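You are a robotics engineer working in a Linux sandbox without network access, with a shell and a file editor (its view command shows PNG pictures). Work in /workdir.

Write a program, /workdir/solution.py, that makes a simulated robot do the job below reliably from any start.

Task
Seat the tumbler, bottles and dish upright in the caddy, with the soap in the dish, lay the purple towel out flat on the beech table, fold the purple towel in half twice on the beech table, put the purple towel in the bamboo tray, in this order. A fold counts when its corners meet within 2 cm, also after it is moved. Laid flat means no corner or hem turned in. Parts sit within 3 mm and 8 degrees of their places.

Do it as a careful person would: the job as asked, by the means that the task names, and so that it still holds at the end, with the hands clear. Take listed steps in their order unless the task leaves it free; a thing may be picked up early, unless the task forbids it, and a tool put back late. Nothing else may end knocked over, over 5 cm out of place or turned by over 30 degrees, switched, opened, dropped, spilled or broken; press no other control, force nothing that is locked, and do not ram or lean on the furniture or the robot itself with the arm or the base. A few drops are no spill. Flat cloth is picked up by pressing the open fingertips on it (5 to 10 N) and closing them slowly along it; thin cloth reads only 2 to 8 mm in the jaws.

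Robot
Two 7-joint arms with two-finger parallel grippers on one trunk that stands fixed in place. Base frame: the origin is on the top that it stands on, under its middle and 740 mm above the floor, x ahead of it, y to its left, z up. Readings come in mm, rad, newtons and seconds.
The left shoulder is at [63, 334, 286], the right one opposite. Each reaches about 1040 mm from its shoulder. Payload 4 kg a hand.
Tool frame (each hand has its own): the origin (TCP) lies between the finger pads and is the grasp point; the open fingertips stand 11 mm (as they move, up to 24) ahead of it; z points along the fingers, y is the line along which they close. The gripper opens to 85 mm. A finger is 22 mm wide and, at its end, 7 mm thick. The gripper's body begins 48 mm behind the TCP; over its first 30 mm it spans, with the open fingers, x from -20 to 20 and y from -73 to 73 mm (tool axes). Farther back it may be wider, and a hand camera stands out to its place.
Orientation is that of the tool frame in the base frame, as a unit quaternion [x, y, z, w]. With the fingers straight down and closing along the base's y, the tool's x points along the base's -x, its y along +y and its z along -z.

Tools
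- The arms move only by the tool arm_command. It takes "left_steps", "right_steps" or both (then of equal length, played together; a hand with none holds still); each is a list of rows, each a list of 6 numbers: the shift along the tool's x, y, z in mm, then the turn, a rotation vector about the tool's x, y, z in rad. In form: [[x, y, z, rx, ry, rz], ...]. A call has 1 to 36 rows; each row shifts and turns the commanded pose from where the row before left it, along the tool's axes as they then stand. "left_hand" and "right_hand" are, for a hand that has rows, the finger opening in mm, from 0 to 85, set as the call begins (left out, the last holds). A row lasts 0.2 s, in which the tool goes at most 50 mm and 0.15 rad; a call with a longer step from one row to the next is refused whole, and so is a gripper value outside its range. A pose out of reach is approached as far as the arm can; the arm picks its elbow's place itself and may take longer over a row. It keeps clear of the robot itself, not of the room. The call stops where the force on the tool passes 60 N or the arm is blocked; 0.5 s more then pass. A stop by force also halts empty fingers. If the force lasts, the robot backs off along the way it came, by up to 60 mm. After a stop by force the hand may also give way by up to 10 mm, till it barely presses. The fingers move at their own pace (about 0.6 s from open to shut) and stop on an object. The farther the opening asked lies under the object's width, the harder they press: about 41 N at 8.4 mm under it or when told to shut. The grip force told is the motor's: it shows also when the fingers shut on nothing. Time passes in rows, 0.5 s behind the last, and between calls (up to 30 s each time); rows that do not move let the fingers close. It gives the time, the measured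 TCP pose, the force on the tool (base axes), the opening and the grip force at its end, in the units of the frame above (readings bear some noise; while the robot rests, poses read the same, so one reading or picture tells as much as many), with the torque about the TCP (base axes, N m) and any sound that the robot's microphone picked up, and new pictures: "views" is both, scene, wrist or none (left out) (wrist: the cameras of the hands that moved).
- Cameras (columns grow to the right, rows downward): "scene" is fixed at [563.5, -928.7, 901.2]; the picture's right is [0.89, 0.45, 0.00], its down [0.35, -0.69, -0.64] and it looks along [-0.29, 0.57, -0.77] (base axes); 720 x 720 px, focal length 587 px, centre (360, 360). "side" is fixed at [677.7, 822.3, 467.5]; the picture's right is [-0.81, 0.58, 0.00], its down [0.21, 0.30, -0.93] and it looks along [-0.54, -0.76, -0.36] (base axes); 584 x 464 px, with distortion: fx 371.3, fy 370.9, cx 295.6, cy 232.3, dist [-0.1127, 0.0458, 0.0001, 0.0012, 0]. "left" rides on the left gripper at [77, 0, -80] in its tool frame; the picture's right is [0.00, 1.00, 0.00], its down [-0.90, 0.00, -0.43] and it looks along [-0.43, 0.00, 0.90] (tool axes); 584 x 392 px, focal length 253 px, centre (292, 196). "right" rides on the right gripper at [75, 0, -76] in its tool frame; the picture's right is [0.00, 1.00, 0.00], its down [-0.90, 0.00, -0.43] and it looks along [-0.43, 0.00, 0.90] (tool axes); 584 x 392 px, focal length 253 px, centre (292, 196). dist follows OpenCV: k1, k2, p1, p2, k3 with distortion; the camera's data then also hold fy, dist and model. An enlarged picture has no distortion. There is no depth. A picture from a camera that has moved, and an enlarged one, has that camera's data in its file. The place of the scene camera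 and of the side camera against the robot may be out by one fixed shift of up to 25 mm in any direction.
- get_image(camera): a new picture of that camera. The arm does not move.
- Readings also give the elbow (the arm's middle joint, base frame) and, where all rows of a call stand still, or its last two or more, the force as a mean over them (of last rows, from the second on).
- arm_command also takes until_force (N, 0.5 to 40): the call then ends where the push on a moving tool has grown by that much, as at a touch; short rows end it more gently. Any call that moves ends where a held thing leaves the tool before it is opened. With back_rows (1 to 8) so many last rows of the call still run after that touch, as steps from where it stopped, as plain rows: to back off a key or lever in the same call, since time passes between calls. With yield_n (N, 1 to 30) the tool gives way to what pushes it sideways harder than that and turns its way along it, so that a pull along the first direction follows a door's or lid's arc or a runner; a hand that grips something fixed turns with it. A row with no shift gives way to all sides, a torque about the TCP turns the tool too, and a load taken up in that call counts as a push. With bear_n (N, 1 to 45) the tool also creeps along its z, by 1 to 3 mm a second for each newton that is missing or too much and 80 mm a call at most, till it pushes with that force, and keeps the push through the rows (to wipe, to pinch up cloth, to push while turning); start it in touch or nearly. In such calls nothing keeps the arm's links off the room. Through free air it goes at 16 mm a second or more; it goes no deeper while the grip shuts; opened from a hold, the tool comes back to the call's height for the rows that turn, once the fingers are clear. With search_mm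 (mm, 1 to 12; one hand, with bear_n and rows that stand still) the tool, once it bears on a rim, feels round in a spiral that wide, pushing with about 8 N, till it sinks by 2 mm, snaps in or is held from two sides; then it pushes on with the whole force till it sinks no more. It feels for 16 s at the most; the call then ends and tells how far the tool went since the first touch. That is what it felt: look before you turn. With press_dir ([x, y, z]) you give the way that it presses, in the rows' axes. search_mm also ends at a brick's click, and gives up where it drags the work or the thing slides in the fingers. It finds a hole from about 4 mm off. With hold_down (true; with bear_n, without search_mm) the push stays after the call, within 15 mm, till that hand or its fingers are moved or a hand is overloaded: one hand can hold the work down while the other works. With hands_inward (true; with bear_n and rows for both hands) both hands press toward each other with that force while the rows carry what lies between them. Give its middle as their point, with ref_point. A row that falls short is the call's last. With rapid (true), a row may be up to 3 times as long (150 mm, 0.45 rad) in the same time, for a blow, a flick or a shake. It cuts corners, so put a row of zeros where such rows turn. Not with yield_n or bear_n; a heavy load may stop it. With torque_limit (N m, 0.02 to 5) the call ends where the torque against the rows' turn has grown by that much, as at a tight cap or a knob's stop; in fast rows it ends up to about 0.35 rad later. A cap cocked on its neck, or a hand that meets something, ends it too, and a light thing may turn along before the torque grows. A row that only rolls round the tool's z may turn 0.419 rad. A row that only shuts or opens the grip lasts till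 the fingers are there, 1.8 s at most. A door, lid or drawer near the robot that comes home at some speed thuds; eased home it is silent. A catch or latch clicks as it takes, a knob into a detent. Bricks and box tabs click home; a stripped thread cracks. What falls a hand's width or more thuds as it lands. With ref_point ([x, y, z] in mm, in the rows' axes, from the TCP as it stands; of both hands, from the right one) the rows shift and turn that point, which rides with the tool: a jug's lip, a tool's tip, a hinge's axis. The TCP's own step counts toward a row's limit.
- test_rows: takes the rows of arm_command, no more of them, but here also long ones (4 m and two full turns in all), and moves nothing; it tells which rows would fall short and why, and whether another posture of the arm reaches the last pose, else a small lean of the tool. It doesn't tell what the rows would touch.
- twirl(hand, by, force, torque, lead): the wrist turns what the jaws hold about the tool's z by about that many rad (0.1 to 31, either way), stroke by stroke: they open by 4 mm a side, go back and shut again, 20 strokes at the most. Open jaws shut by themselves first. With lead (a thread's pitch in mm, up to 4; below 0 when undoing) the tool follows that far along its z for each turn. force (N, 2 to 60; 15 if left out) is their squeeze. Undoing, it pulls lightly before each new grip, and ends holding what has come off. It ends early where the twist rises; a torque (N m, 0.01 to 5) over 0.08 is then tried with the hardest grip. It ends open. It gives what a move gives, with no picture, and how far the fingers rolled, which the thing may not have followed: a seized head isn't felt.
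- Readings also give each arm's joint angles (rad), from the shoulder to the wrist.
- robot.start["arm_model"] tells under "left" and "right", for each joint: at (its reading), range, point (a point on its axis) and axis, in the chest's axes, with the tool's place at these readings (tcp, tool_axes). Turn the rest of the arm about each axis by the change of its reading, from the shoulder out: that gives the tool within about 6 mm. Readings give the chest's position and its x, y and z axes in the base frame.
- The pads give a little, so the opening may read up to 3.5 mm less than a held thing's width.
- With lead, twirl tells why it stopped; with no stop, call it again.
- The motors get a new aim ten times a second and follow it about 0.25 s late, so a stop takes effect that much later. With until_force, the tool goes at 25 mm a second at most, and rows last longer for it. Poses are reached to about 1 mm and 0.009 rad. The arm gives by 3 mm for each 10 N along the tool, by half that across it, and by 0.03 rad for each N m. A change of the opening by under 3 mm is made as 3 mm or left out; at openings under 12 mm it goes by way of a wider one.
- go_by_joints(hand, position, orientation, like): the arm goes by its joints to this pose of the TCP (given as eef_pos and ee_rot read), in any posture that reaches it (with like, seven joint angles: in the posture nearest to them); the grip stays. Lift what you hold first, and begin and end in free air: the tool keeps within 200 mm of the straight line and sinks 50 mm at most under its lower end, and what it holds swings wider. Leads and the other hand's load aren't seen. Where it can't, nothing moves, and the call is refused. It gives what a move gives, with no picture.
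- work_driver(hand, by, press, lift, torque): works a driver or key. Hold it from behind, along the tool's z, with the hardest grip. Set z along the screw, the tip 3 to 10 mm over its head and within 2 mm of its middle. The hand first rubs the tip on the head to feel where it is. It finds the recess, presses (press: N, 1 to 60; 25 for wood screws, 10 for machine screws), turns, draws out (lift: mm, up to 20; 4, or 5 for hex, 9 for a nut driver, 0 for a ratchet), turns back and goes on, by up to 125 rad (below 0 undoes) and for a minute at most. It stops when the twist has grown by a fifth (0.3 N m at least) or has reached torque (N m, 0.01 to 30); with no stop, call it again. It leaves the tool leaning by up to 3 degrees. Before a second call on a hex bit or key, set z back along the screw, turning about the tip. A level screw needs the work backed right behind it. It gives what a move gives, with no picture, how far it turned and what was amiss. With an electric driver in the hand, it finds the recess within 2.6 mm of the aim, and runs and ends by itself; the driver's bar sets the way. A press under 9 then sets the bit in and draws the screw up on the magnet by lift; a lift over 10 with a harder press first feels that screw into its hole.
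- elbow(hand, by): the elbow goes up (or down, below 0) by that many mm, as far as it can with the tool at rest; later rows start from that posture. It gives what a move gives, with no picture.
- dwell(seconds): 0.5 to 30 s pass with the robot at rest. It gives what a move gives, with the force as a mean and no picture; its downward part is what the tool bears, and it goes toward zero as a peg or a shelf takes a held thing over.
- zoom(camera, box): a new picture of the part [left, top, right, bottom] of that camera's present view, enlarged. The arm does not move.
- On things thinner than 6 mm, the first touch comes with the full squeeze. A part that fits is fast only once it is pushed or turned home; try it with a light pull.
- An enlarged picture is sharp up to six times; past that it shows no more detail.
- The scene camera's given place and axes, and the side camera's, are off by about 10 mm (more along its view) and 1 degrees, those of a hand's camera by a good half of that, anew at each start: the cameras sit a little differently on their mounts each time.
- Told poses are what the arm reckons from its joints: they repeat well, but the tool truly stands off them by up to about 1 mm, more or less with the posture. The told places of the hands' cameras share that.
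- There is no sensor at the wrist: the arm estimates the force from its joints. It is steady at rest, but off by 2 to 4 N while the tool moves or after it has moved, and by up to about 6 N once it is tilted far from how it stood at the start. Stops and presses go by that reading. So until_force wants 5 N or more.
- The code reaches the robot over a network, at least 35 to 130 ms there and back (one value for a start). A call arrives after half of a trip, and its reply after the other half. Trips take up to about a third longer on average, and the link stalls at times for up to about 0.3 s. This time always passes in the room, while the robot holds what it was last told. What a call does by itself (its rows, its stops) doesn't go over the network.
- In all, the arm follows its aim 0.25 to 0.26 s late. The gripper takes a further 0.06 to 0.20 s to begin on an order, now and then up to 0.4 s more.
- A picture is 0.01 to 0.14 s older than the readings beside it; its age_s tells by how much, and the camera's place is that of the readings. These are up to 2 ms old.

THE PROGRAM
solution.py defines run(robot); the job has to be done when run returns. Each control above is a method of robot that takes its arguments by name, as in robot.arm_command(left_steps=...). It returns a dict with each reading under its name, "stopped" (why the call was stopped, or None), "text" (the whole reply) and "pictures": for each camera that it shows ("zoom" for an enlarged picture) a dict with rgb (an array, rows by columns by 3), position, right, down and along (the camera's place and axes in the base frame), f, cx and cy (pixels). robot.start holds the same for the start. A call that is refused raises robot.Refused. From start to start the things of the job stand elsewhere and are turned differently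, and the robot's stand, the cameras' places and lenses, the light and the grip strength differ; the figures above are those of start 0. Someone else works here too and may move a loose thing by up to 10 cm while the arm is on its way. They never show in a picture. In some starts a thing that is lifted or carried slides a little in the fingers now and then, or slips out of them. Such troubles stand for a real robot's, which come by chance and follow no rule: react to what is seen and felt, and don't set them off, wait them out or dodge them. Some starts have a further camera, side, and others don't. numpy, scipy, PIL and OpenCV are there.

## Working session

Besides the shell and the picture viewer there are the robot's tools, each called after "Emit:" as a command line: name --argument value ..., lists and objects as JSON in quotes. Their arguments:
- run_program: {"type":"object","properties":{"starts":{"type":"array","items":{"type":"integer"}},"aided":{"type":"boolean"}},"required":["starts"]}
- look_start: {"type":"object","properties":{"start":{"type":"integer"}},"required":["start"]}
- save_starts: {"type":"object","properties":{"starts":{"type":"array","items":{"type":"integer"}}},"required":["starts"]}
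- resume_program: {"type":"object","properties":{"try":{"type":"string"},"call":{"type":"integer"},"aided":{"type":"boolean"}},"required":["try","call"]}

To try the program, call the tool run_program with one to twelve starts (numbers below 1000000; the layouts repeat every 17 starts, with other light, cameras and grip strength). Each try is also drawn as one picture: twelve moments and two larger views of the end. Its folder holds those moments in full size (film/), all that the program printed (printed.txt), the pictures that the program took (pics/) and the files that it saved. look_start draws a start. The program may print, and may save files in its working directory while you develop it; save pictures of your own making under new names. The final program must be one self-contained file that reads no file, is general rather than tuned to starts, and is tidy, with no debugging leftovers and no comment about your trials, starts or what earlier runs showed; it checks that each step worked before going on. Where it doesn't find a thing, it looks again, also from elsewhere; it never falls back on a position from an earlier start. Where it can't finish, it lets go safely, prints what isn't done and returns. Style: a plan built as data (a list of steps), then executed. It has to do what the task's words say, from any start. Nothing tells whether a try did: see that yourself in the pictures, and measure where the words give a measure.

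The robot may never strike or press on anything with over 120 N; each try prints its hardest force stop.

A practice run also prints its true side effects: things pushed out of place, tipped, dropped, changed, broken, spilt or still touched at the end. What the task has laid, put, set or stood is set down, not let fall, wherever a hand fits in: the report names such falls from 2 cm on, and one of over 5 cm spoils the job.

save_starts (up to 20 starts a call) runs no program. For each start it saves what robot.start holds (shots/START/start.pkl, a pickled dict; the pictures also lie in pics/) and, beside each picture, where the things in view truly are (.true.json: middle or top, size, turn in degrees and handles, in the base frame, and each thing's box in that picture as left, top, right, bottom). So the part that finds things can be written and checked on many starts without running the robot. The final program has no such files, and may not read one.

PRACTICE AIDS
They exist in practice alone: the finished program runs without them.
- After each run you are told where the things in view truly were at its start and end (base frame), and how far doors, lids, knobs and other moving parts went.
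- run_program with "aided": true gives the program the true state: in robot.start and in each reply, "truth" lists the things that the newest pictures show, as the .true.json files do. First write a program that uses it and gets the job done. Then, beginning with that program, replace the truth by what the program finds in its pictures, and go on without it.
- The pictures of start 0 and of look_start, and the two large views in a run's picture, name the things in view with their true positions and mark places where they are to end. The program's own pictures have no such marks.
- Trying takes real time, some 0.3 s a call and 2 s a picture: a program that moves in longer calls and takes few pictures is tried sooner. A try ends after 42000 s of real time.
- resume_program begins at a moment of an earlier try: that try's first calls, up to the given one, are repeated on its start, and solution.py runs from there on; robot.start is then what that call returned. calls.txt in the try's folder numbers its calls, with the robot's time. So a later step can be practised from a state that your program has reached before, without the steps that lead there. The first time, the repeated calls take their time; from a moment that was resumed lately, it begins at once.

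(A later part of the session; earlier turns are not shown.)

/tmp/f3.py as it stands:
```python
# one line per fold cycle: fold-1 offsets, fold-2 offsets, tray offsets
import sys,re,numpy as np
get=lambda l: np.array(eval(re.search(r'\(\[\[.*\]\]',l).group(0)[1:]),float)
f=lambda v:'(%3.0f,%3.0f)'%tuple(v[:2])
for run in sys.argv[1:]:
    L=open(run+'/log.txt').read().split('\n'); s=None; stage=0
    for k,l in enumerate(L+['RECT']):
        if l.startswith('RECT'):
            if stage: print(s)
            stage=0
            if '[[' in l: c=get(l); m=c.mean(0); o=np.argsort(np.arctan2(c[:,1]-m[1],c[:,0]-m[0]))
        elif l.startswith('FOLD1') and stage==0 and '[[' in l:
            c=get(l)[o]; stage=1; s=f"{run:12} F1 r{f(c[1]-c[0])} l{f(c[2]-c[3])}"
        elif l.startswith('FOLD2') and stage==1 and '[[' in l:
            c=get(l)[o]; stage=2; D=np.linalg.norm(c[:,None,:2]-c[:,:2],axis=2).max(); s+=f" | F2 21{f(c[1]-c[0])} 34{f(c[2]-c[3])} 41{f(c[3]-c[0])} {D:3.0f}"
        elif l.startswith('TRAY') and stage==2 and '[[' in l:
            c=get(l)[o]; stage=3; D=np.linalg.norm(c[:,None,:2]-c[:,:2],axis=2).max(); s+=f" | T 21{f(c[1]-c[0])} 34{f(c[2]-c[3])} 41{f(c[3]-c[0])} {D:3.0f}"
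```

Emit:
run_program --starts '[40,44,43,1,3,11]' --aided true

```text
start 40: the program ran to its end; ended at 602 s after 310 calls; force stops 0; side effects: none; picture: runs/038_start40/film.png
truly, at the start (base frame, mm): bamboo caddy middle [411.0, -389.0, 22.0], turned 91.0 degrees; teal tumbler middle [184.0, -579.0, 48.0], turned -52.0 degrees; travel bottle middle [248.0, -508.0, 47.0], turned -4.0 degrees; travel bottle middle [331.0, -638.0, 15.0], turned 4.0 degrees; travel bottle middle [545.0, -574.0, 41.0], turned 168.0 degrees; china soap dish middle [436.0, -581.0, 15.0], turned 175.0 degrees; pink guest soap middle [534.0, -511.0, 18.0], turned -95.0 degrees; purple towel middle [302.0, -131.0, 22.0], its own corners [[408.0, -120.0, 3.0], [247.0, -200.0, 3.0], [180.0, -143.0, 14.0], [431.0, -62.0, 5.0]], 25% lying open; beech table top [180.0, -105.0, 0.0], turned 90.0 degrees; towel tray top [388.0, 266.0, 6.0], turned 96.0 degrees; boot dryer key middle [-136.0, -840.0, 190.0], slid to -0.0 (shut 0.0, open 4.0); bamboo tray middle [388.0, 266.0, 18.0], turned 96.0 degrees; grey parts board middle [361.0, -482.0, 3.0], turned 89.0 degrees
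truly, at the end (base frame, mm): bamboo caddy middle [412.0, -389.0, 22.0], turned 91.0 degrees; teal tumbler middle [307.0, -390.0, 62.0], turned 52.0 degrees; travel bottle middle [365.0, -406.0, 59.0], turned 23.0 degrees; travel bottle middle [438.0, -405.0, 59.0], turned -94.0 degrees; travel bottle middle [401.0, -373.0, 59.0], turned -163.0 degrees; china soap dish middle [507.0, -387.0, 27.0], turned -89.0 degrees; pink guest soap middle [508.0, -387.0, 37.0], turned -89.0 degrees; purple towel middle [388.0, 256.0, 19.0], its own corners [[280.0, 177.0, 15.0], [274.0, 179.0, 9.0], [270.0, 187.0, 32.0], [272.0, 175.0, 23.0]], 25% lying open; beech table top [180.0, -105.0, 0.0], turned 90.0 degrees; towel tray top [388.0, 265.0, 6.0], turned 96.0 degrees; bamboo tray middle [388.0, 265.0, 18.0], turned 96.0 degrees; grey parts board middle [361.0, -482.0, 3.0], turned 89.0 degrees
truly, parts that move: boot dryer key slides from 0 (shut) to 4 (open) mm: -0 at the start, -0 to -0 on the way, -0 at the end
caddy done at 252
drape draw_back FOLD1 True [16, 17] 17.9 16.6; FOLD2 True 18 15.4; TRAY True 14 15.4; The job is done.
t 602

start 44: the program ran to its end; ended at 606 s after 303 calls; force stops 0; side effects: none; picture: runs/038_start44/film.png
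truly, at the start (base frame, mm): bamboo caddy middle [282.0, -350.0, 20.0], turned -89.0 degrees; teal tumbler middle [242.0, -472.0, 50.0], turned -117.0 degrees; travel bottle middle [540.0, -600.0, 41.0], turned -131.0 degrees; travel bottle middle [214.0, -635.0, 15.0], turned -3.0 degrees; travel bottle middle [415.0, -563.0, 47.0], turned 178.0 degrees; china soap dish middle [516.0, -462.0, 15.0], turned 0.0 degrees; pink guest soap middle [365.0, -514.0, 20.0], turned 175.0 degrees; purple towel middle [302.0, -131.0, 22.0], its own corners [[408.0, -120.0, 3.0], [247.0, -200.0, 3.0], [180.0, -142.0, 14.0], [431.0, -62.0, 5.0]], 25% lying open; beech table top [180.0, -105.0, 0.0], turned 90.0 degrees; towel tray top [385.0, 258.0, 6.0], turned 89.0 degrees; grey parts board middle [370.0, -475.0, 3.0], turned 90.0 degrees
truly, at the end (base frame, mm): bamboo caddy middle [282.0, -351.0, 20.0], turned -89.0 degrees; teal tumbler middle [388.0, -345.0, 60.0], turned -68.0 degrees; travel bottle middle [291.0, -363.0, 59.0], turned 164.0 degrees; travel bottle middle [327.0, -330.0, 55.0], turned -70.0 degrees; travel bottle middle [256.0, -331.0, 55.0], turned -120.0 degrees; china soap dish middle [187.0, -351.0, 25.0], turned -89.0 degrees; pink guest soap middle [186.0, -349.0, 35.0], turned 91.0 degrees; purple towel middle [384.0, 244.0, 18.0], its own corners [[275.0, 175.0, 17.0], [265.0, 178.0, 10.0], [258.0, 189.0, 30.0], [265.0, 174.0, 21.0]], 25% lying open; beech table top [180.0, -105.0, 0.0], turned 90.0 degrees; towel tray top [386.0, 255.0, 6.0], turned 90.0 degrees; bamboo tray middle [386.0, 255.0, 18.0], turned 90.0 degrees; grey parts board middle [370.0, -475.0, 3.0], turned 90.0 degrees
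caddy done at 262
drape draw_back FOLD1 True [10, 11] 11.5 10.8; FOLD2 True 17 16.1; TRAY True 22 17.4; The job is done.
t 606

start 43: the program ran to its end; ended at 765 s after 449 calls; force stops 0; side effects: guest bottle2 on the floor; picture: runs/038_start43/film.png
truly, at the start (base frame, mm): bamboo caddy middle [427.0, -397.0, 22.0], turned 95.0 degrees; teal tumbler middle [210.0, -505.0, 50.0], turned 116.0 degrees; travel bottle middle [399.0, -600.0, 41.0], turned 91.0 degrees; travel bottle middle [295.0, -616.0, 15.0], turned -178.0 degrees; travel bottle middle [469.0, -631.0, 15.0], turned 2.0 degrees; china soap dish middle [538.0, -561.0, 14.0], turned 161.0 degrees; pink guest soap middle [394.0, -489.0, 20.0], turned 89.0 degrees; purple towel middle [302.0, -131.0, 22.0], its own corners [[408.0, -120.0, 3.0], [247.0, -200.0, 3.0], [180.0, -143.0, 14.0], [431.0, -62.0, 5.0]], 25% lying open; beech table top [180.0, -105.0, 0.0], turned 90.0 degrees; towel tray top [378.0, 284.0, 6.0], turned 87.0 degrees; boot dryer key middle [-136.0, -840.0, 190.0], slid to -0.0 (shut 0.0, open 4.0); grey parts board middle [370.0, -469.0, 3.0], turned 89.0 degrees
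truly, at the end (base frame, mm): bamboo caddy middle [428.0, -398.0, 22.0], turned 95.0 degrees; teal tumbler middle [324.0, -406.0, 62.0], turned 149.0 degrees; travel bottle middle [417.0, -383.0, 59.0], turned 118.0 degrees; travel bottle middle [456.0, -412.0, 59.0], turned 62.0 degrees; travel bottle middle [680.0, -1137.0, -725.0], turned -122.0 degrees; china soap dish middle [522.0, -391.0, 27.0], turned -85.0 degrees; pink guest soap middle [523.0, -391.0, 37.0], turned 95.0 degrees; purple towel middle [302.0, -131.0, 22.0], its own corners [[408.0, -120.0, 3.0], [247.0, -200.0, 3.0], [180.0, -143.0, 14.0], [431.0, -62.0, 5.0]], 25% lying open; beech table top [180.0, -105.0, 0.0], turned 90.0 degrees; towel tray top [378.0, 284.0, 6.0], turned 87.0 degrees; bamboo tray middle [378.0, 284.0, 18.0], turned 87.0 degrees; grey parts board middle [370.0, -469.0, 3.0], turned 89.0 degrees
truly, parts that move: boot dryer key slides from 0 (shut) to 4 (open) mm: -0 at the start, -0 to -0 on the way, -0 at the end
Step "seat part 3 of 6 in the caddy": the bottle has been moved
Step "seat part 3 of 6 in the caddy": stopped in row 8 (right hand): the held thing left the tool; the commanded pose is now the measured one
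Step "seat part 6 of 6 in the caddy": no loose part was found
Step "seat part 6 of 6 in the caddy": no loose part was found
Step "seat part 6 of 6 in the caddy": no loose part was found
Step "seat part 6 of 6 in the caddy": no loose part was found
Step "seat part 6 of 6 in the caddy": no loose part was found
Step "seat part 6 of 6 in the caddy": no loose part was found
Step "seat part 6 of 6 in the caddy": no loose part was found
Step "seat part 6 of 6 in the caddy": no loose part was found
Not done: seat part 6 of 6 in the caddy; find the tray; lay the towel out flat; fold the towel in half; fold the towel in half again; put the towel in the tray; free the view of the caddy; see that the parts still sit in the caddy; take the hands clear.
t 765

start 1: the program ran to its end; ended at 666 s after 354 calls; force stops 0; side effects: none; picture: runs/038_start1/film.png
truly, at the start (base frame, mm): bamboo caddy middle [273.0, -390.0, 22.0], turned -100.0 degrees; teal tumbler middle [225.0, -599.0, 47.0], turned 7.0 degrees; travel bottle middle [302.0, -490.0, 47.0], turned 90.0 degrees; travel bottle middle [388.0, -548.0, 47.0], turned 101.0 degrees; travel bottle middle [498.0, -631.0, 15.0], turned -6.0 degrees; china soap dish middle [471.0, -516.0, 15.0], turned 90.0 degrees; pink guest soap middle [379.0, -491.0, 20.0], turned 90.0 degrees; purple towel middle [302.0, -131.0, 22.0], its own corners [[408.0, -120.0, 3.0], [247.0, -200.0, 3.0], [180.0, -142.0, 14.0], [431.0, -62.0, 5.0]], 25% lying open; beech table top [180.0, -105.0, 0.0], turned 90.0 degrees; towel tray top [395.0, 253.0, 6.0], turned 91.0 degrees; grey parts board middle [354.0, -470.0, 3.0], turned 90.0 degrees
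truly, at the end (base frame, mm): bamboo caddy middle [271.0, -394.0, 22.0], turned -102.0 degrees; teal tumbler middle [374.0, -416.0, 62.0], turned 54.0 degrees; travel bottle middle [320.0, -389.0, 59.0], turned 108.0 degrees; travel bottle middle [278.0, -412.0, 59.0], turned 122.0 degrees; travel bottle middle [249.0, -373.0, 59.0], turned -141.0 degrees; china soap dish middle [179.0, -374.0, 27.0], turned 79.0 degrees; pink guest soap middle [178.0, -374.0, 37.0], turned -103.0 degrees; purple towel middle [391.0, 243.0, 20.0], its own corners [[282.0, 171.0, 15.0], [274.0, 171.0, 9.0], [276.0, 178.0, 31.0], [273.0, 169.0, 21.0]], 26% lying open; beech table top [180.0, -105.0, 0.0], turned 90.0 degrees; towel tray top [396.0, 252.0, 6.0], turned 91.0 degrees; bamboo tray middle [396.0, 252.0, 18.0], turned 91.0 degrees; grey parts board middle [354.0, -471.0, 3.0], turned 90.0 degrees
truly, parts that move: boot dryer key slides from 0 (shut) to 4 (open) mm: -0 at the start, -0 to -0 on the way, -0 at the end
Step "seat part 1 of 6 in the caddy": the dish is not in the jaws
Step "seat part 1 of 6 in the caddy": stopped in row 4 (right hand): the held thing left the tool; the commanded pose is now the measured one
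caddy done at 336
drape draw_back FOLD1 True [13, 15] 17.1 14.3; FOLD2 True 16 13.0; TRAY True 9 8.0; The job is done.
t 666

start 3: the program ran to its end; ended at 824 s after 408 calls; force stops 0; side effects: none; picture: runs/038_start3/film.png
truly, at the start (base frame, mm): bamboo caddy middle [319.0, -377.0, 22.0], turned 66.0 degrees; teal tumbler middle [243.0, -520.0, 50.0], turned 90.0 degrees; travel bottle middle [244.0, -629.0, 15.0], turned 175.0 degrees; travel bottle middle [322.0, -598.0, 41.0], turned 22.0 degrees; travel bottle middle [313.0, -526.0, 47.0], turned -18.0 degrees; china soap dish middle [413.0, -574.0, 15.0], turned 148.0 degrees; pink guest soap middle [529.0, -596.0, 16.0], turned -77.0 degrees; purple towel middle [302.0, -131.0, 22.0], its own corners [[408.0, -120.0, 3.0], [247.0, -200.0, 3.0], [180.0, -143.0, 14.0], [431.0, -62.0, 5.0]], 25% lying open; beech table top [180.0, -105.0, 0.0], turned 90.0 degrees; towel tray top [399.0, 254.0, 6.0], turned 91.0 degrees; boot dryer key middle [-136.0, -840.0, 190.0], slid to -0.0 (shut 0.0, open 4.0); grey parts board middle [368.0, -474.0, 3.0], turned 90.0 degrees; bamboo tray middle [399.0, 254.0, 18.0], turned 91.0 degrees
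truly, at the end (base frame, mm): bamboo caddy middle [319.0, -377.0, 22.0], turned 66.0 degrees; teal tumbler middle [223.0, -334.0, 62.0], turned 124.0 degrees; travel bottle middle [317.0, -358.0, 59.0], turned 105.0 degrees; travel bottle middle [271.0, -372.0, 59.0], turned 65.0 degrees; travel bottle middle [337.0, -401.0, 59.0], turned -15.0 degrees; china soap dish middle [407.0, -415.0, 27.0], turned -113.0 degrees; pink guest soap middle [407.0, -415.0, 37.0], turned -114.0 degrees; purple towel middle [402.0, 234.0, 22.0], its own corners [[279.0, 182.0, 13.0], [283.0, 188.0, 27.0], [308.0, 148.0, 53.0], [296.0, 186.0, 15.0]], 23% lying open; beech table top [180.0, -105.0, 0.0], turned 90.0 degrees; towel tray top [398.0, 253.0, 6.0], turned 91.0 degrees; bamboo tray middle [398.0, 253.0, 18.0], turned 91.0 degrees; grey parts board middle [368.0, -474.0, 3.0], turned 90.0 degrees
truly, parts that move: boot dryer key slides from 0 (shut) to 4 (open) mm: -0 at the start, -0 to -0 on the way, -0 at the end
Step "seat part 6 of 6 in the caddy": stopped in row 5 (right hand): the held thing left the tool; the commanded pose is now the measured one
caddy done at 312
drape draw_back FOLD1 False [8, 38]; drape draw_back FOLD1 True [15, 8] 16.3 7.2; FOLD2 True 19 16.1; TRAY False 47; out of time

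start 11: the program ran to its end; ended at 876 s after 426 calls; force stops 0; side effects: none; picture: runs/038_start11/film.png
truly, at the start (base frame, mm): bamboo caddy middle [311.0, -357.0, 22.0], turned -113.0 degrees; teal tumbler middle [192.0, -599.0, 47.0], turned 109.0 degrees; travel bottle middle [449.0, -536.0, 47.0], turned 56.0 degrees; travel bottle middle [155.0, -495.0, 15.0], turned 89.0 degrees; travel bottle middle [302.0, -631.0, 15.0], turned 5.0 degrees; china soap dish middle [532.0, -539.0, 15.0], turned -138.0 degrees; pink guest soap middle [392.0, -485.0, 20.0], turned 93.0 degrees; purple towel middle [302.0, -131.0, 22.0], its own corners [[408.0, -120.0, 3.0], [247.0, -200.0, 3.0], [180.0, -142.0, 14.0], [431.0, -62.0, 5.0]], 25% lying open; towel tray top [378.0, 291.0, 6.0], turned 93.0 degrees; boot dryer key middle [-136.0, -840.0, 190.0], slid to -0.0 (shut 0.0, open 4.0); bamboo tray middle [378.0, 291.0, 18.0], turned 93.0 degrees; grey parts board middle [366.0, -467.0, 3.0], turned 93.0 degrees; black seat seal middle [320.0, 80.0, -184.0], turned 90.0 degrees; chrome shroud middle [245.0, 95.0, -170.0], turned 90.0 degrees; chrome mixer body middle [259.0, -105.0, -161.0], turned 90.0 degrees; red ceramic valve middle [320.0, 145.0, -166.0], turned 90.0 degrees
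truly, at the end (base frame, mm): bamboo caddy middle [310.0, -357.0, 22.0], turned -113.0 degrees; teal tumbler middle [406.0, -395.0, 64.0], turned -178.0 degrees; travel bottle middle [359.0, -358.0, 59.0], turned 89.0 degrees; travel bottle middle [292.0, -329.0, 57.0], turned -172.0 degrees; travel bottle middle [313.0, -373.0, 60.0], turned 154.0 degrees; china soap dish middle [222.0, -319.0, 24.0], turned -113.0 degrees; pink guest soap middle [223.0, -318.0, 34.0], turned 67.0 degrees; purple towel middle [401.0, -46.0, 6.0], its own corners [[288.0, -193.0, 3.0], [297.0, -199.0, 9.0], [270.0, 80.0, 17.0], [278.0, 99.0, 7.0]], 52% lying open; beech table top [180.0, -105.0, 0.0], turned 90.0 degrees; towel tray top [378.0, 290.0, 6.0], turned 93.0 degrees; bamboo tray middle [378.0, 290.0, 18.0], turned 93.0 degrees; chrome shroud middle [245.0, 95.0, -170.0], turned 90.0 degrees; black seat seal middle [320.0, 80.0, -184.0], turned 90.0 degrees; red ceramic valve middle [320.0, 145.0, -166.0], turned 90.0 degrees; chrome mixer body middle [259.0, -105.0, -161.0], turned 90.0 degrees
truly, parts that move: boot dryer key slides from 0 (shut) to 4 (open) mm: -0 at the start, -0 to -0 on the way, -0 at the end
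caddy done at 317
drape draw_back FOLD1 True [14, 10] 6.0 14.0; FOLD2 True 24 15.0; TRAY False 28 21.3; drape draw_back FOLD1 False [11, 21] 23.3; out of time
```

```bash
cd /workdir; python3 /tmp/f3.py runs/038_start*; grep -H -E "overhang" runs/038_start*/log.txt | cut -c10-100
```

```text
runs/038_start1 F1 r(  6,-11) l( -5,-14) | F2 21(  5, -8) 34( -2,-14) 41( -4,  5)  16 | T 21(  8,  0) 34( -3, -9) 41(  2,  7)   9
runs/038_start11 F1 r( 14, -3) l(  3,-10) | F2 21( 15, -4) 34(  5,-14) 41( -4, 11)  24 | T 21( 12, -5) 34( 13,-16) 41(-12,  9)  28
runs/038_start11 F1 r(  9, -6) l( -8,-19)
runs/038_start3 F1 r( -1, -8) l(-28,-25)
runs/038_start3 F1 r(  7, -4) l( -9,-12) | F2 21(  7, -6) 34(-11, -9) 41(  2, -7)  19 | T 21(-12, 38) 34( -4, -6) 41(-25, 40)  47
runs/038_start40 F1 r(  9,-13) l( -7,-15) | F2 21(  9,-13) 34( -1,-15) 41(  2,  4)  18 | T 21(  6, -2) 34(  2,-12) 41( -4,  8)  14
runs/038_start44 F1 r( 10, -2) l(  1,-11) | F2 21(  9, -1) 34(  4,-15) 41( -5,  9)  17 | T 21( 10, -3) 34(  7,-15) 41( -7, 11)  22
start1/log.txt:   # overhang [  5.2 -16.5] [-3.9 -1.6]
start1/log.txt:   # overhang [ -0.3 -10.9] [-5.8  4. ]
start11/log.txt:   # overhang [ 0.4 -7.8] [-0.2  1.9]
start11/log.txt:   # overhang [-1.2 -2.1] [-7.   2.1]
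start11/log.txt:   # overhang [  5.5 -13.1] [-10.1   0.5]
start3/log.txt:   # overhang [  9.  -13.5] [-23.8  -2. ]
start3/log.txt:   # overhang [  8.  -11.2] [-7.8 -2.9]
start3/log.txt:   # overhang [ -4.9 -19.9] [-6.4 -9.2]
start40/log.txt:   # overhang [  5.1 -16.6] [-4.6 -1.3]
start40/log.txt:   # overhang [-1.7  3.1] [-4.8  6.4]
start44/log.txt:   # overhang [  3.6 -10.2] [1.1 1.6]
start44/log.txt:   # overhang [-3.8 -7.9] [-7.   1.8]
```

```bash
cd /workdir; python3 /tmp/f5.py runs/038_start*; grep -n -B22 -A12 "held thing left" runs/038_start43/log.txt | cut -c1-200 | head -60
```

```text
038_1   |R pin( 22,-16) trk( -8,  0) mv(  0,  0) laid(  1,-12) end(-57,-13) res(  6,-11) |L pin( 23, 16) trk( -4, -1) mv( -2, -1) laid(  2, 11) end(-65,  9) res( -5,-14) span 263>271
038_11  |R pin( 18,-14) trk( -3,  0) mv(  0, -1) laid(  1, -3) end(-52, -6) res( 14, -3) |L pin( 23, 15) trk( -2, -2) mv( -1,  0) laid(  2, 11) end(-58, 14) res(  3,-10) span 267>270
038_11  |R pin( 23,-15) trk( -3, -1) mv( -1,  0) laid(  2, -9) end(-58,-10) res(  9, -6) |L pin( 20, 13) trk( -0, -2) mv( -4, -3) laid(  3, 17) end(-74,  0) res( -8,-19) span 266>269
038_3   |R pin( 20,-12) trk( -7, -1) mv( -2,  1) laid(  2, -7) end(-66, -9) res( -1, -8) |L pin( 21, 18) trk( -2,  0) mv( -2, -1) laid(  2, 10) end(-91, -4) res(-28,-25) span 265>270
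038_3   |R pin( 22,-10) trk( -7,  0) mv(  0,  0) laid(  2, -3) end(-56, -6) res(  7, -4) |L pin( 20, 18) trk( -1, -0) mv( -2, -1) laid(  3, 20) end(-72,  7) res( -9,-12) span 266>273
038_40  |R pin( 22,-17) trk( -3,  0) mv(  0,  0) laid(  2,-14) end(-58,-16) res(  9,-13) |L pin( 23, 15) trk( -3,  0) mv( -1, -1) laid(  2, 11) end(-66,  6) res( -7,-15) span 264>270
038_44  |R pin( 23,-15) trk( -6,  1) mv(  0,  0) laid(  2, -8) end(-53, -8) res( 10, -2) |L pin( 22, 17) trk( -4, -2) mv( -1,  0) laid(  1,  8) end(-60,  9) res(  1,-11) span 264>271
129-   # caddy cadd[428,-397,21]t0.3/0 e(0.4,-0.3,-1.3)y0.1 0.75
130-   # seat tumb[325,-406,62]t1.3/0 e(0.8,0.0,0.1) 0.90
131-   # seat bott[456,-412,59]t0.5/0 e(-0.2,-0.8,0.0) 0.73
132-   # seat bott[416,-382,56]t0.4/0 e(-40.0,28.7,-3.2) 0.13
133-   # seat bott[384,-417,58]t0.3/0 e(-72.4,-6.2,-1.2) 0.00
134-   # seat dish[522,-389,26]t0.3/8 e(-15.8,172.1,11.8)y-65.9 0.00
135-   # seat soap[522,-389,36]t0.3/0 e(128.2,100.1,15.8)y6.1 0.00
136-   # survey cadd[428,-397,21]t0.3/0 e(0.4,-0.3,-1.3)y0.1 True tumb[324,-406,61]t0.3/0 e(-0.4,-0.5,-1.4) bott[455,-411,58]t0.3/0 e(-0.7,0.2,-1.2) bott[463,-662,15]t88.6/90 e(-0.0,-0.8,0.2) bott[399
137-STEP seat part 3 of 6 in the caddy 166
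138-091_view_from_go t168 R[543, -565, 215]w85.1F2   
139-092_go_raise_elbow t170 R[543, -564, 216]w85.1F2   
140-093_look_at_view_from PIC right
141-094_view_from_go t173 R[385, -759, 215]w85.1F2   
142-095_look_at_view_from PIC right
143-   # part bott[463,-662,15]t89.7/90 e(0.1,-0.7,-0.3) 0.74
144-   # plan bottle c17 to [ 417. -382.   58.] t0 lean 45/45 yaw -98/-70 h120
145-096_pick_go t180 R[462, -686, 83]w46.4F2   
146-097_pick_hand_view PIC right
147-   # above bott[463,-662,14]t88.8/90 e(-0.1,-0.6,-0.9) 0.85
148-098_seat_next_pick t183 R[463, -685, 29]w46.4F1   
149-099_seat_next_pick t185 R[463, -685, 29]w29.4F1   
150-   # grip 29.40 20.40
151:100_seat_next_insert t187 R[457, -646, 153]w23.7F1  STOP stopped in row 8 (right hand): the held thing left the tool; the commanded pose is now the 
152:   # TROUBLE stopped in row 8 (right hand): the held thing left the tool; the commanded pose is now the measured one
153-101_NOTE_scene PIC scene
154-102_recover_let_go t188 R[457, -646, 154]w45.4F1   
155-103_recover_let_go t190 R[457, -647, 214]w45.4F1   
156-104_let_go_raise_elbow t192 R[457, -646, 213]w45.4F2   
157-105_execute_recover t193 R[457, -647, 213]w45.4F2   
158-106_survey_go t198 R[250, -584, 340]w85.1F2   
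159-107_recover_survey PIC right
160-108_survey_go t200 R[451, -586, 341]w85.1F1   
161-109_recover_survey PIC right
162-110_survey_go t202 R[450, -395, 340]w85.1F2   
163-111_recover_survey PIC right
164-112_survey_go t204 R[250, -395, 339]w85.1F1   
```

```bash
cd /workdir; cat dev/p2_caddy.py
```

```text
# ---------------------------------------------------------------- filling the caddy

COUNTS = ((TUMBLER, 1), (BOTTLE, 3), (DISH, 1), (SOAP, 1))
GRIP_HEIGHT = {TUMBLER.name: 52., BOTTLE.name: 42., DISH.name: 8.5, SOAP.name: 14.}     # of the fingertips over the foot
SEAT_DEPTH = {TUMBLER.name: 18., BOTTLE.name: 20., DISH.name: 10., SOAP.name: 13.}
SEAT_DOUBT = (3, 3, 5, 2, 2, 3)
FINGER_ROOM, SQUEEZE, LOOK_HEIGHT = 16., 6., 215.
# Angles between the tool and a part's axis, the best first, by the part's stance before and after it is moved.
PITCHES = {(0, 0): (0, 12, 22, 30, 38), (1, 0): (45, 54, 63, 72), (1, 1): (90, 78, 102, 66, 114, 54, 126, 45, 135),
           (2, 1): (135, 126, 117, 144)}
SURVEY_SPOTS = [[(250, -395), (450, -395), (450, -585), (250, -585)],
                [(120, -600), (330, -680), (520, -500), (330, -450), (250, -200), (450, -200)]]

# A way to move a part: the width it is held across, the tool's poses where it takes it and where it sets it down,
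# and how high it carries it.
Transfer = namedtuple('Transfer', 'cost part seat width pick place height')


def fingers(opening):
    """Each finger as balls, in the tool's frame."""
    tip, half = finger_reach(opening), opening / 2
    return [np.vstack([*[balls((x, side * (half + 5), tip - 5), (x, side * (half + 8), -15), 5.5) for x in (-5.5, 5.5)],
                       balls((0, side * (half + 15), -20), (0, side * (32 + half / 2), -55), 14)]) for side in (-1, 1)]


def is_round(kind):
    return kind.size[0] == kind.size[1]


def is_on_edge(part):
    return abs(part.axes[2, 1]) > 0.7 and not is_round(part.kind)


def grip_widths(part, seats):
    """The widths that a part can be held across; the walls of the dish's seat leave only its long sides free."""
    long, short, _ = part.kind.size
    walled = part.kind is DISH and any(thing.seated for thing in [part, *seats])
    return [long] if is_on_edge(part) else [short] if long == short or part.stance or walled else [short, long]


def grip_on(part, width, spin, pitch):
    """The tool's pose for holding a part across a width, spun about the part's axis and pitched away from it."""
    axes = turn((0, 0, spin + 90 * (width > part.kind.size[1]))) @ turn((0, pitch, 0)) @ TOOL_DOWN
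    if part.stance:
        tip = 0.62 * part.kind.size[2] * UP + (12 - 11 * abs(axes[2, 2])) * axes[:, 2]
    else:
        tip = (GRIP_HEIGHT[part.kind.name] + 11 * abs(axes[2, 0])) * UP + 8 * is_round(part.kind) * axes[:, 2] * (1, 1, 0)
    return tip - finger_reach(width) * axes[:, 2], axes


def tool_at(thing, grip):
    return pose_of(thing.place(grip[0]), thing.axes @ grip[1])


def way_out(part):
    return UP if part.stance else part.axes[:, 2]


def misfit(part, seat):
    """The turn that sets a part as its seat wants it."""
    upright = Rotation.align_vectors([seat.axes[:, 2]], [part.axes[:, 2]])[0].as_matrix()
    twist = 0 if is_round(part.kind) else wrap(2 * bearing(upright @ part.axes[:, 0] @ seat.axes)) / 2
    return turn(-twist * seat.axes[:, 2]) @ upright


def sits_in(part, seat):
    error = (part.middle - seat.middle) @ seat.axes
    angle = np.degrees(Rotation.from_matrix(misfit(part, seat)).magnitude())
    return length(error[:2]) < (2.6 if part.kind is SOAP else 6) and abs(error[2]) < 4 and angle < 7


class CaddyWork:
    """Finds the caddy and its parts with the right hand's camera, and seats the parts with that hand."""

    def __init__(self, arms):
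        self.arms, self.caddy, self.parts, self.views = arms, None, [], []
        self.measured = False   # whether the caddy's place is known closely
        self.touched = False    # whether any part has been taken up yet
        self.way_back = None    # where the part in the jaws was taken
        self.outermost = 0.     # the y up to which there is known to be table

    # ---- looking

    def view_from(self, spot, height, yaw, points=None):
        inward = SHOULDER[RIGHT][:2] - spot
        self.go(self.arms.reachable(RIGHT, (*spot, height), yaw, lean=max(0, 320 - length(inward)) / 5 * unit(inward)))
        return self.arms.view(RIGHT, points)

    def nearest_first(self, spots):
        return min(spots, spots[::-1], key=lambda s: length(s[0] - self.arms.position(RIGHT)[:2]))

    def look_at(self, points, heights=(LOOK_HEIGHT, LOOK_HEIGHT)):
        """Enlarged views of some points from either side."""
        middle = points.mean(axis=0)[:2]
        facing = heading(RIGHT, middle)
        middle = middle + max(0, 220 - length(middle - SHOULDER[RIGHT][:2])) * direction(facing)
        spots = self.nearest_first([middle + side * direction(facing + 90) for side in (-125, 125)])
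        return [self.view_from(spot, height, facing + 180, points) for spot, height in zip(spots, heights)]

    def side_views(self):
        """Two views with the caddy lying across them."""
        middle, along = self.caddy.position[:2], unit(self.caddy.axes[:2, 0])
        along = along * np.sign(along @ (middle - SHOULDER[RIGHT][:2]))
        middle = middle + max(0, 270 - length(middle - SHOULDER[RIGHT][:2])) * along
        yaw = easier_yaw(RIGHT, middle, bearing(along) + 90)
        spots = self.nearest_first([middle - 35 * direction(yaw) + 45 * along, middle + 95 * direction(yaw) - 25 * along])
        return [self.view_from(spot, 240, yaw, self.caddy.place((0, 0, 55) + CUBE * (145, 37, 50))) for spot in spots]

    def go(self, pose, opening=None):
        """Moves the hand to a pose, over all that stands on the table."""
        path = []
        if self.arms.position(RIGHT)[2] > LOOK_HEIGHT - 10 and not self.way_back:
            self.arms.straighten(RIGHT)
        for low in (p for p in (self.arms.pose(RIGHT), pose) if p.position[2] < LOOK_HEIGHT - 30):
            highs = [Pose(np.r_[low.position[:2], LOOK_HEIGHT - 15], low.yaw, share * low.lean) for share in (1, 0.75, 0.5, 0.25)]
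            path.append(next((p for p in highs if reach_margin(RIGHT, p.position, p.axes) > -12), highs[0]))
        if opening is None and not self.way_back:
            opening = WIDE_OPEN
        self.arms.move({RIGHT: path + [pose]}, rest=1, openings={RIGHT: opening} if opening else None)

    def survey(self):
        """Finds the caddy, the parts that sit in it and the loose parts anew."""
        found = []
        for spots in SURVEY_SPOTS:
            self.views = []
            for spot in self.nearest_first(spots):
                self.go(self.arms.reachable(RIGHT, (*spot, 340), 90))
                self.views.append(self.arms.view(RIGHT))
            found += find_parts(self.views, (0, 18, 34) if self.touched else (0,))
            self.parts = self.pick_out(self.seated() + found)
            located = self.touched and self.inspect()
            if not located:
                caddy, share = find_rims(CADDY, self.views, found)
                if share > 0.3:
                    self.take_caddy(caddy)
                    located = not self.touched or self.inspect()
            self.parts = self.pick_out(self.seated() + self.loose() + found)
            self.outermost = min([self.outermost] + [part.middle[1] for part in self.parts])
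            NOTE('survey', self.caddy, located, *self.parts)
            if located and len(self.parts) == 6:
                return
        if not located:
            raise Trouble('the caddy was not found')

    @staticmethod
    def pick_out(found):
        """As many parts of each kind as there are to be, the first ones first, none of them twice."""
        parts = []
        for part in found:
            if not any(part.same(p) for p in parts):
                parts.append(part)
        return [part for kind, count in COUNTS for part in [p for p in parts if p.kind is kind][:count]]

    def inspect(self, drag=np.zeros(3)):
        """Finds the caddy again, which may have been dragged, and what sits in it. Returns whether it was there."""
        views = self.side_views()
        if not self.refit_caddy(views, (6, 6, 2, 3, 1.5, 3), [share * drag for share in (0, 0.5, 1)[:1 + int(length(drag))]]):
            return False
        for index in range(6):
            seat = self.seats()[index]
            part, share = fit(seat, views, SEAT_DOUBT)
            part = right_way_round(part, views)
            NOTE('seat', part, share)
            expected = any(seat.same(p) for p in self.parts)
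            self.parts = self.others(seat)
            if share > (0.3 if expected else 0.45):
                slack = (part.middle - seat.middle) @ seat.axes * (1, 1, 0) * (seat.kind is DISH)
                self.parts.append(seat._replace(position=seat.place(np.clip(slack, -1.2, 1.2))) if sits_in(part, seat)
                                  else part._replace(sunk=-1.))
        return True

    def measure_up(self):
        """Surveys the table, then refines the caddy's place and the camera's mount together from near and far."""
        self.arms.move({LEFT: self.arms.reachable(LEFT, (400, 300, 330), 180)})
        self.survey()
        views = list(self.views)
        for middle in (-60, 60):
            views += self.look_at(self.caddy.place((middle, 0, 25) + CUBE * (85, 37, 0)), (165, 250))
        for spin in (-80, 80):
            views.append(self.close_view(spin))
        self.caddy, share = fit(self.caddy, views, (5, 5, 4, 4, 2, 2, 3, 3, 3, 0.4, 0.4, 0.3), (5, 3, 2, 2), self.parts)
        if share < 0.4:
            raise Trouble('the caddy is not where it was seen')
        self.arms.lenses[RIGHT].refit(views[0].fix)
        self.measured = True

    def is_measured(self):
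        return self.measured and len(self.parts) == 6

    def has_seated(self, count):
        return len(self.seated()) >= count and not self.way_back

    def look_over(self):
        """Looks whether all the parts still sit in the caddy; once one is known not to, seats it again."""
        self.arms.obstacles = TRUNK_SHAPE
        if not self.has_seated(6):
            self.seat_next()
        elif not self.inspect():
            raise Trouble('the caddy is not where it was')

    def close_view(self, spin):
        spot = max((self.caddy.place((x, 0, 0))[:2] for x in (-60, 60)), key=lambda p: length(p - SHOULDER[RIGHT][:2]))
        yaw = heading(RIGHT, spot) + 180 + spin
        self.go(self.arms.reachable(RIGHT, (*(spot + 30 * direction(yaw)), 150), yaw))
        return self.arms.view(RIGHT, self.caddy.points)

    def take_caddy(self, caddy):
        self.parts = [part.carried(self.caddy, caddy) if part.seated else part for part in self.parts]
        self.caddy = caddy

    def refit_caddy(self, views, doubt, shifts=(0,)):
        """Returns whether the views show the caddy near its known place, or that place with one of the shifts."""
        fits = []
        for shift in shifts:
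            guess = self.caddy._replace(position=self.caddy.position + shift)
            parts = [part.carried(self.caddy, guess) if part.seated else part for part in self.parts]
            fits.append(fit(guess, views, doubt, (12, 8, 5, 3, 2)[doubt[0] < 5:], parts))
        caddy, share = max(fits, key=lambda pair: pair[1])
        NOTE('caddy', caddy, share)
        if share > 0.4:
            self.take_caddy(caddy)
        return share > 0.4

    def measure(self, part):
        """Takes a close look at a part that is to be moved."""
        if part.seated:
            return part
        views = self.look_at(part.middle + 55 * CUBE)
        fitted, share = fit(part, views)
        for rival in filter(part.same, find_parts(views, (0, 18), part.kind) if share < 0.75 and self.touched else ()):
            rival, its_share = fit(rival, views)
            if its_share > share + 0.1:
                fitted, share = rival, its_share
        fitted = right_way_round(fitted, views)
        if fitted.tilt < 3.5:
            level = Rotation.align_vectors([UP], [fitted.axes[:, 2]])[0].as_matrix()
            fitted, share = fit(fitted.moved(0, level, fitted.middle), views, (3, 3, 3, 0, 0, 3), reaches=(3, 2))
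        NOTE('part', fitted, share)
        if share < 0.4:
            raise Trouble(f'the {part.kind.name} is not where it was')
        self.parts = self.others(part) + [fitted]
        return fitted

    # ---- what goes where

    def seats(self):
        """Each part's place, as that part standing in it."""
        spots = [(TUMBLER, BIG_RING), *[(BOTTLE, at) for at in SMALL_RINGS], (DISH, DISH_SEAT)]
        seats = [Thing(kind, self.caddy.place((*at, PLATE)), self.caddy.axes, SEAT_DEPTH[kind.name] + 3) for kind, at in spots]
        dish = next((part for part in self.seated() if part.kind is DISH), seats[-1])
        return seats + [Thing(SOAP, dish.place(DISH_FLOOR * UP), dish.axes, SEAT_DEPTH[SOAP.name] + 3)]

    def seated(self):
        return [part for part in self.parts if part.seated]

    def loose(self):
        return [part for part in self.parts if not part.seated]

    def others(self, part):
        return [p for p in self.parts if not part.same(p)]

    def waiting(self):
        """The loose parts with a seat to go to, in the order that lets a hand lean over seats that are still empty."""
        nearness = [length(self.caddy.place((*at, 0))[:2] - SHOULDER[RIGHT][:2]) for at in (BIG_RING, DISH_SEAT)]
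        order = ['tumbler', 'bottle', 'dish', 'soap'] if nearness[0] < nearness[1] else ['dish', 'soap', 'bottle', 'tumbler']
        return sorted((part for part in self.loose() if self.free_seats(part)),
                      key=lambda p: (self.caddy.distance(p.position) > 6, order.index(p.kind.name), -p.stance, -p.position[1]))

    def free_seats(self, part):
        if part.kind is SOAP and not any(p.kind is DISH for p in self.seated()):
            return []
        return [seat for seat in self.seats() if seat.kind is part.kind and not any(seat.same(p) for p in self.others(part))]

    def resting_places(self, part):
        """Where a part could be stood, or a lying one laid another way round: the most open spots that are level."""
        others, size = self.others(part) + [self.caddy], part.kind.size
        spots = [np.array([x, y, 0.]) for x in range(300, 481, 45) for y in np.arange(self.outermost, -400, 35)]
        for spot in sorted(spots, key=lambda s: -min(p.distance(s + 20 * UP) for p in others))[:8]:
            shades = np.median([sample(view.tinted(BRIGHTNESS), view.pixel(spot + ring(size[0] + 30, 3)))
                                for view in self.views], axis=0)
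            for spin in (0, 90, 45, 135)[:1 if is_round(part.kind) else 4] if np.ptp(shades) < 0.5 else ():
                yield resting(part.kind, spot, heading(RIGHT, spot) + spin, X, UP)
            for yaw in range(0, 360, 45) if part.stance else ():
                yield resting(part.kind, spot, yaw, UP, Y if is_on_edge(part) else X)

    # ---- planning

    def room(self, pose, opening, things, load=None):
        """How far the hand, and any load, stay off some things and the table in a pose; below zero if it cannot be had."""
        axes, (elbow, wrist) = pose.axes, elbow_and_wrist(RIGHT, pose.position, pose.axes)
        if (reach_margin(RIGHT, pose.position, axes) < -12 or unit(wrist - elbow) @ axes[:, 2] > 0.95
                or max(abs(last_joint(RIGHT, pose)), abs(wrist_twist(RIGHT, pose.position, pose.yaw))) > 160):
            return -1.
        shape = np.vstack([*fingers(opening), HAND_BODY])
        shape[:, :3] = pose.position + shape[:, :3] @ axes.T
        gaps = [gap(shape, self.arms.obstacles) - 5, np.min((shape[:, 2] - shape[:, 3])[-len(HAND_BODY):]) - 10]
        shape = np.vstack([shape, balls(wrist, elbow, 46)] + ([np.pad(load.points[::4], ((0, 0), (0, 1)))] if load else []))
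        return min(gaps + [np.min(thing.distance(shape[:, :3]) - shape[:, 3]) for thing in things])

    def holds(self, part, width, pitch, thing, others):
        """The best tool poses, each with its cost, in which the open hand holds a part that rests as `thing` does."""
        beside = [p for p in others + [self.caddy] if p.kind not in (CADDY, DISH) or p.distance(thing.position) > 6]
        found = []
        for spin in range(0, 360, 15 if is_round(part.kind) and thing.stance != 1 else 180):
            pose, room = tool_at(thing, grip_on(part, width, spin, pitch)), 12.
            for rise in (0, 25, 60):
                if room > 0:
                    room = min(room, self.room(offset(pose, rise * way_out(thing)), min(width + FINGER_ROOM, WIDE_OPEN), beside))
            if room > 1.5:
                found.append((60 / room + abs(last_joint(RIGHT, pose)) / 20, pose))
        return sorted(found, key=lambda pair: pair[0])[:3]

    @staticmethod
    def carrying(transfer):
        """The tool's poses as it carries a part from over where it was to over its seat."""
        ends = [offset(pose, (transfer.height - (thing.points if is_round(thing.kind) else thing.position)[..., 2].min()) * way_out(thing))
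                for pose, thing in ((transfer.pick, transfer.part), (transfer.place, transfer.seat))]
        return between(RIGHT, *ends, 12)

    def plan(self, part, seats, others):
        """The best way to bring a part into one of the seats past the other parts, or None."""
        if not seats or part.stance and seats[0].seated and not is_round(part.kind):    # the fingers would meet the rim
            return None
        transfers = []
        pitches = PITCHES.get((part.stance, seats[0].stance), ())
        for width, pitch in product(grip_widths(part, seats), dict.fromkeys(size * sign for size in pitches for sign in (1, -1))):
            awkward = abs(abs(pitch) - pitches[0]) / 3 + (width - part.kind.size[1]) / 2
            if any(transfer.cost < 10 + awkward for transfer in transfers):
                continue
            picks = self.holds(part, width, pitch, part, others)
            for seat in seats if picks else ():
                transfers += [Transfer(cost + more + awkward, part, seat, width, pick, place, None)
                              for (cost, pick), (more, place) in product(picks, self.holds(part, width, pitch, seat, others))]
        for transfer, height in product(sorted(transfers, key=lambda t: t.cost), (62, 90, 120, 170)):
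            transfer = transfer._replace(height=height)
            if all(self.room(pose, transfer.width, others + [self.caddy], part.carried(transfer.pick, pose)) > 8
                   for pose in self.carrying(transfer)[1:-1]):
                return transfer
        return None

    def detour(self, part, seats, others):
        """A way to set a part down so that it can be seated from there, or at least stood up."""
        places = list(self.resting_places(part))
        for goals in (seats, [p for p in places if part.stance and not p.stance][:1]):
            ways = []
            for place in places:
                there = goals and self.plan(part, [place], others)
                onward = there and self.plan(place, goals, others)
                if onward:
                    ways.append(there._replace(cost=there.cost + 2 * onward.cost))
                    if ways[-1].cost < 65:
                        break
            if ways:
                return min(ways, key=lambda way: way.cost)
        return None

    def seat_is_open(self, part, others):
        """Whether the hand could hold the part in one of its seats with ease."""
        standing = part._replace(axes=np.eye(3))
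        return any(cost < 40 for seat in self.free_seats(part) for pitch in (0, 22, -22, 30, -30)
                   for cost, _ in self.holds(standing, part.kind.size[1], pitch, seat, others))

    def way_in(self, part, seats):
        """A transfer that seats a part or brings it a step nearer to that, and what carries it out."""
        transfer = self.plan(part, seats, self.others(part))
        return (transfer, self.insert) if transfer else (seats and self.detour(part, seats, self.others(part)), self.set_down)

    def way_off(self, part, first, crowded):
        """A transfer that takes a part away from a crowded spot where it hinders the first one, and what carries it out."""
        others = self.others(part)
        seats = [seat for seat in self.free_seats(part)
                 if not part.seated and self.seat_is_open(first, [p for p in others if not first.same(p)] + [seat])]
        transfer, finish = self.way_in(part, seats)
        if transfer:
            return transfer, finish
        places = [place for place in self.resting_places(part) if place.stance == min(part.stance, 1)
                  and length(place.middle - crowded) > length(part.middle - crowded) + 40]
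        return self.plan(part, places, others), self.set_down

    def next_move(self):
        """The next transfer on the way to seating the first part in the order, and what carries it out."""
        first = self.measure(self.waiting()[0])
        transfer, finish = self.way_in(first, self.free_seats(first))
        shut_in = not self.seat_is_open(first, self.others(first)) and self.seat_is_open(first, [])
        crowded = (self.free_seats(first)[0] if shut_in else first).middle
        for neighbour in sorted(self.others(first), key=lambda part: length(part.middle - crowded)):
            if not transfer and (not neighbour.seated or shut_in and is_round(neighbour.kind)):
                transfer, finish = self.way_off(self.measure(neighbour), first, crowded)
        NOTE('plan', transfer)
        if not transfer:
            raise Trouble(f'the hand finds no way to move the {first.kind.name}')
        return transfer, finish

    # ---- moving a part

    def seat_next(self):
        """Seats one more part; if the hand cannot get at that one, it moves it or its neighbours first."""
        count = len(self.seated())
        for _ in range(6):
            if not self.waiting():
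                raise Trouble('no loose part was found')
            transfer, finish = self.next_move()
            finish(transfer, self.pick(transfer))
            if len(self.seated()) > count:
                return
        raise Trouble('no further part went into a seat')

    def pick(self, transfer):
        """Takes hold of the part if it is still there. Returns where it is in the tool's frame."""
        arms, part, pick = self.arms, transfer.part, transfer.pick
        width, out = transfer.width, way_out(part)
        self.go(offset(pick, 55 * out), width + FINGER_ROOM)
        seen, share = fit(part, [self.hand_view(part.middle + 50 * CUBE)], (4, 4, 4, 2, 2, 3))
        NOTE('above', seen, share)
        if share < 0.35 or length(seen.middle - part.middle) > 5:
            raise Trouble(f'the {part.kind.name} has been moved')
        arms.move({RIGHT: [offset(pick, 12 * out), pick]}, step=5, until_force=9)
        if length(arms.position(RIGHT) - pick.position) > 7:
            raise Trouble(f'the fingers met something beside the {part.kind.name}')
        arms.grip({RIGHT: width - SQUEEZE})
        NOTE('grip', arms.opening(RIGHT), arms.state['right_grip_force'])
        self.parts = self.others(part)
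        self.way_back, self.touched = arms.pose(RIGHT), True
        self.check_grip(transfer)
        held = part.moved(-arms.position(RIGHT), arms.axes(RIGHT).T, arms.position(RIGHT))
        return held._replace(position=held.position - (0, held.middle[1], 0), sunk=-1.)

    def check_grip(self, transfer):
        if abs(self.arms.opening(RIGHT) - transfer.width) > 5 or self.arms.state['right_grip_force'] < 5:
            raise Trouble(f'the {transfer.part.kind.name} is not in the jaws')

    def hand_view(self, points):
        arms = self.arms
        shapes = [(finger[:, None, :3] + finger[:, None, 3:] * CUBE).reshape(-1, 3) for finger in fingers(arms.opening(RIGHT))]
        return arms.view(RIGHT, points).without(arms.position(RIGHT) + shape @ arms.axes(RIGHT).T for shape in shapes)

    def set_down(self, transfer, held):
        """Sets the held part down on the table."""
        arms = self.arms
        arms.move({RIGHT: self.carrying(transfer) + [offset(transfer.place, 25 * UP)]}, step=30, rest=1)
        self.check_grip(transfer)
        arms.move({RIGHT: [offset(transfer.place, rise * UP) for rise in (23, -5)]}, step=2, until_force=6)
        self.parts.append(transfer.seat._replace(position=transfer.seat.position + arms.position(RIGHT) - transfer.place.position))
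        self.let_go(transfer.width + FINGER_ROOM)

    def insert(self, transfer, held):
        """Lines the held part up with its seat by sight, and lowers it in."""
        arms, kind = self.arms, held.kind
        index = int(np.argmin([length(seat.middle - transfer.seat.middle) + 99 * (seat.kind is not kind) for seat in self.seats()]))
        depth = SEAT_DEPTH[kind.name]
        hover = offset(transfer.place, (depth + 16) * way_out(transfer.seat))
        arms.move({RIGHT: self.carrying(transfer) + [hover]}, step=30, rest=1)
        self.check_grip(transfer)
        part = held.moved(arms.position(RIGHT), arms.axes(RIGHT), np.zeros(3))
        views, doubt = [self.hand_view(self.caddy.points).without([part.points])], (2, 2, 0.5, 0.5, 0.3, 1)
        if kind is SOAP:    # the hand and the seated parts hide most of the caddy
            dish = next(p for p in self.seated() if p.kind is DISH)
            self.take_caddy(self.caddy.carried(dish, fit(dish, views, doubt)[0]))
        elif not self.refit_caddy(views, doubt):
            raise Trouble('the caddy is not where it was')
        seat = self.seats()[index]
        rotation, up = misfit(part, seat), seat.axes[:, 2]
        goal = pose_of(seat.position + rotation @ (arms.position(RIGHT) - part.position), rotation @ arms.axes(RIGHT))
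        goal = SPOIL(goal, up)
        arms.move({RIGHT: offset(goal, (depth + 8) * up)}, step=5, swing=4, rest=1)
        NOTE('entry', (arms.position(RIGHT) - goal.position) @ seat.axes, held.moved(arms.position(RIGHT), arms.axes(RIGHT), np.zeros(3)))
        arms.move({RIGHT: [offset(goal, rise * up) for rise in (depth + 5, 0)]}, step=2, until_force=6)
        NOTE('short', (arms.position(RIGHT) - goal.position) @ seat.axes)
        if (arms.position(RIGHT) - goal.position) @ up > 0.45 * depth:
            reply = arms.call('arm_command', right_steps=[[0.] * 6], bear_n=8, search_mm=6, press_dir=(-up @ arms.axes(RIGHT)).tolist())
            NOTE('searched', (arms.position(RIGHT) - goal.position) @ seat.axes, reply['text'][:330].replace('\n', ' '))
            if is_round(kind) and (arms.position(RIGHT) - goal.position) @ up > 0.5 * depth:
                arms.move({RIGHT: offset(goal, (depth + 16) * up)}, step=15)
                raise Trouble(f'the {kind.name} does not go into its seat')
        drag = (arms.position(RIGHT) - goal.position) * (1, 1, 0)
        self.let_go(transfer.width + FINGER_ROOM - 4, up)
        self.parts.append(seat)
        if not self.inspect(drag):
            raise Trouble('the caddy is not where it was')

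    def let_go(self, opening, up=UP):
        arms = self.arms
        arms.grip({RIGHT: opening})
        self.way_back = None
        arms.move({RIGHT: [offset(arms.pose(RIGHT), rise * up) for rise in (20, 60)]}, step=20)

    def recover(self):
        """Puts anything in the jaws back where it was taken, and surveys the table again."""
        arms, back = self.arms, self.way_back
        if back and arms.state['right_grip_force'] > 5:
            if length(arms.position(RIGHT) - back.position) > 10:
                self.go(offset(back, 35 * UP))
                arms.move({RIGHT: back}, step=3, until_force=7)
        if back:
            self.let_go(min(arms.opening(RIGHT) + FINGER_ROOM + SQUEEZE, WIDE_OPEN))
        arms.move({RIGHT: offset(arms.pose(RIGHT), max(0, 160 - arms.position(RIGHT)[2]) * UP)})
        self.survey()


def NOTE(*a): pass
def SPOIL(goal, up): return goal
```

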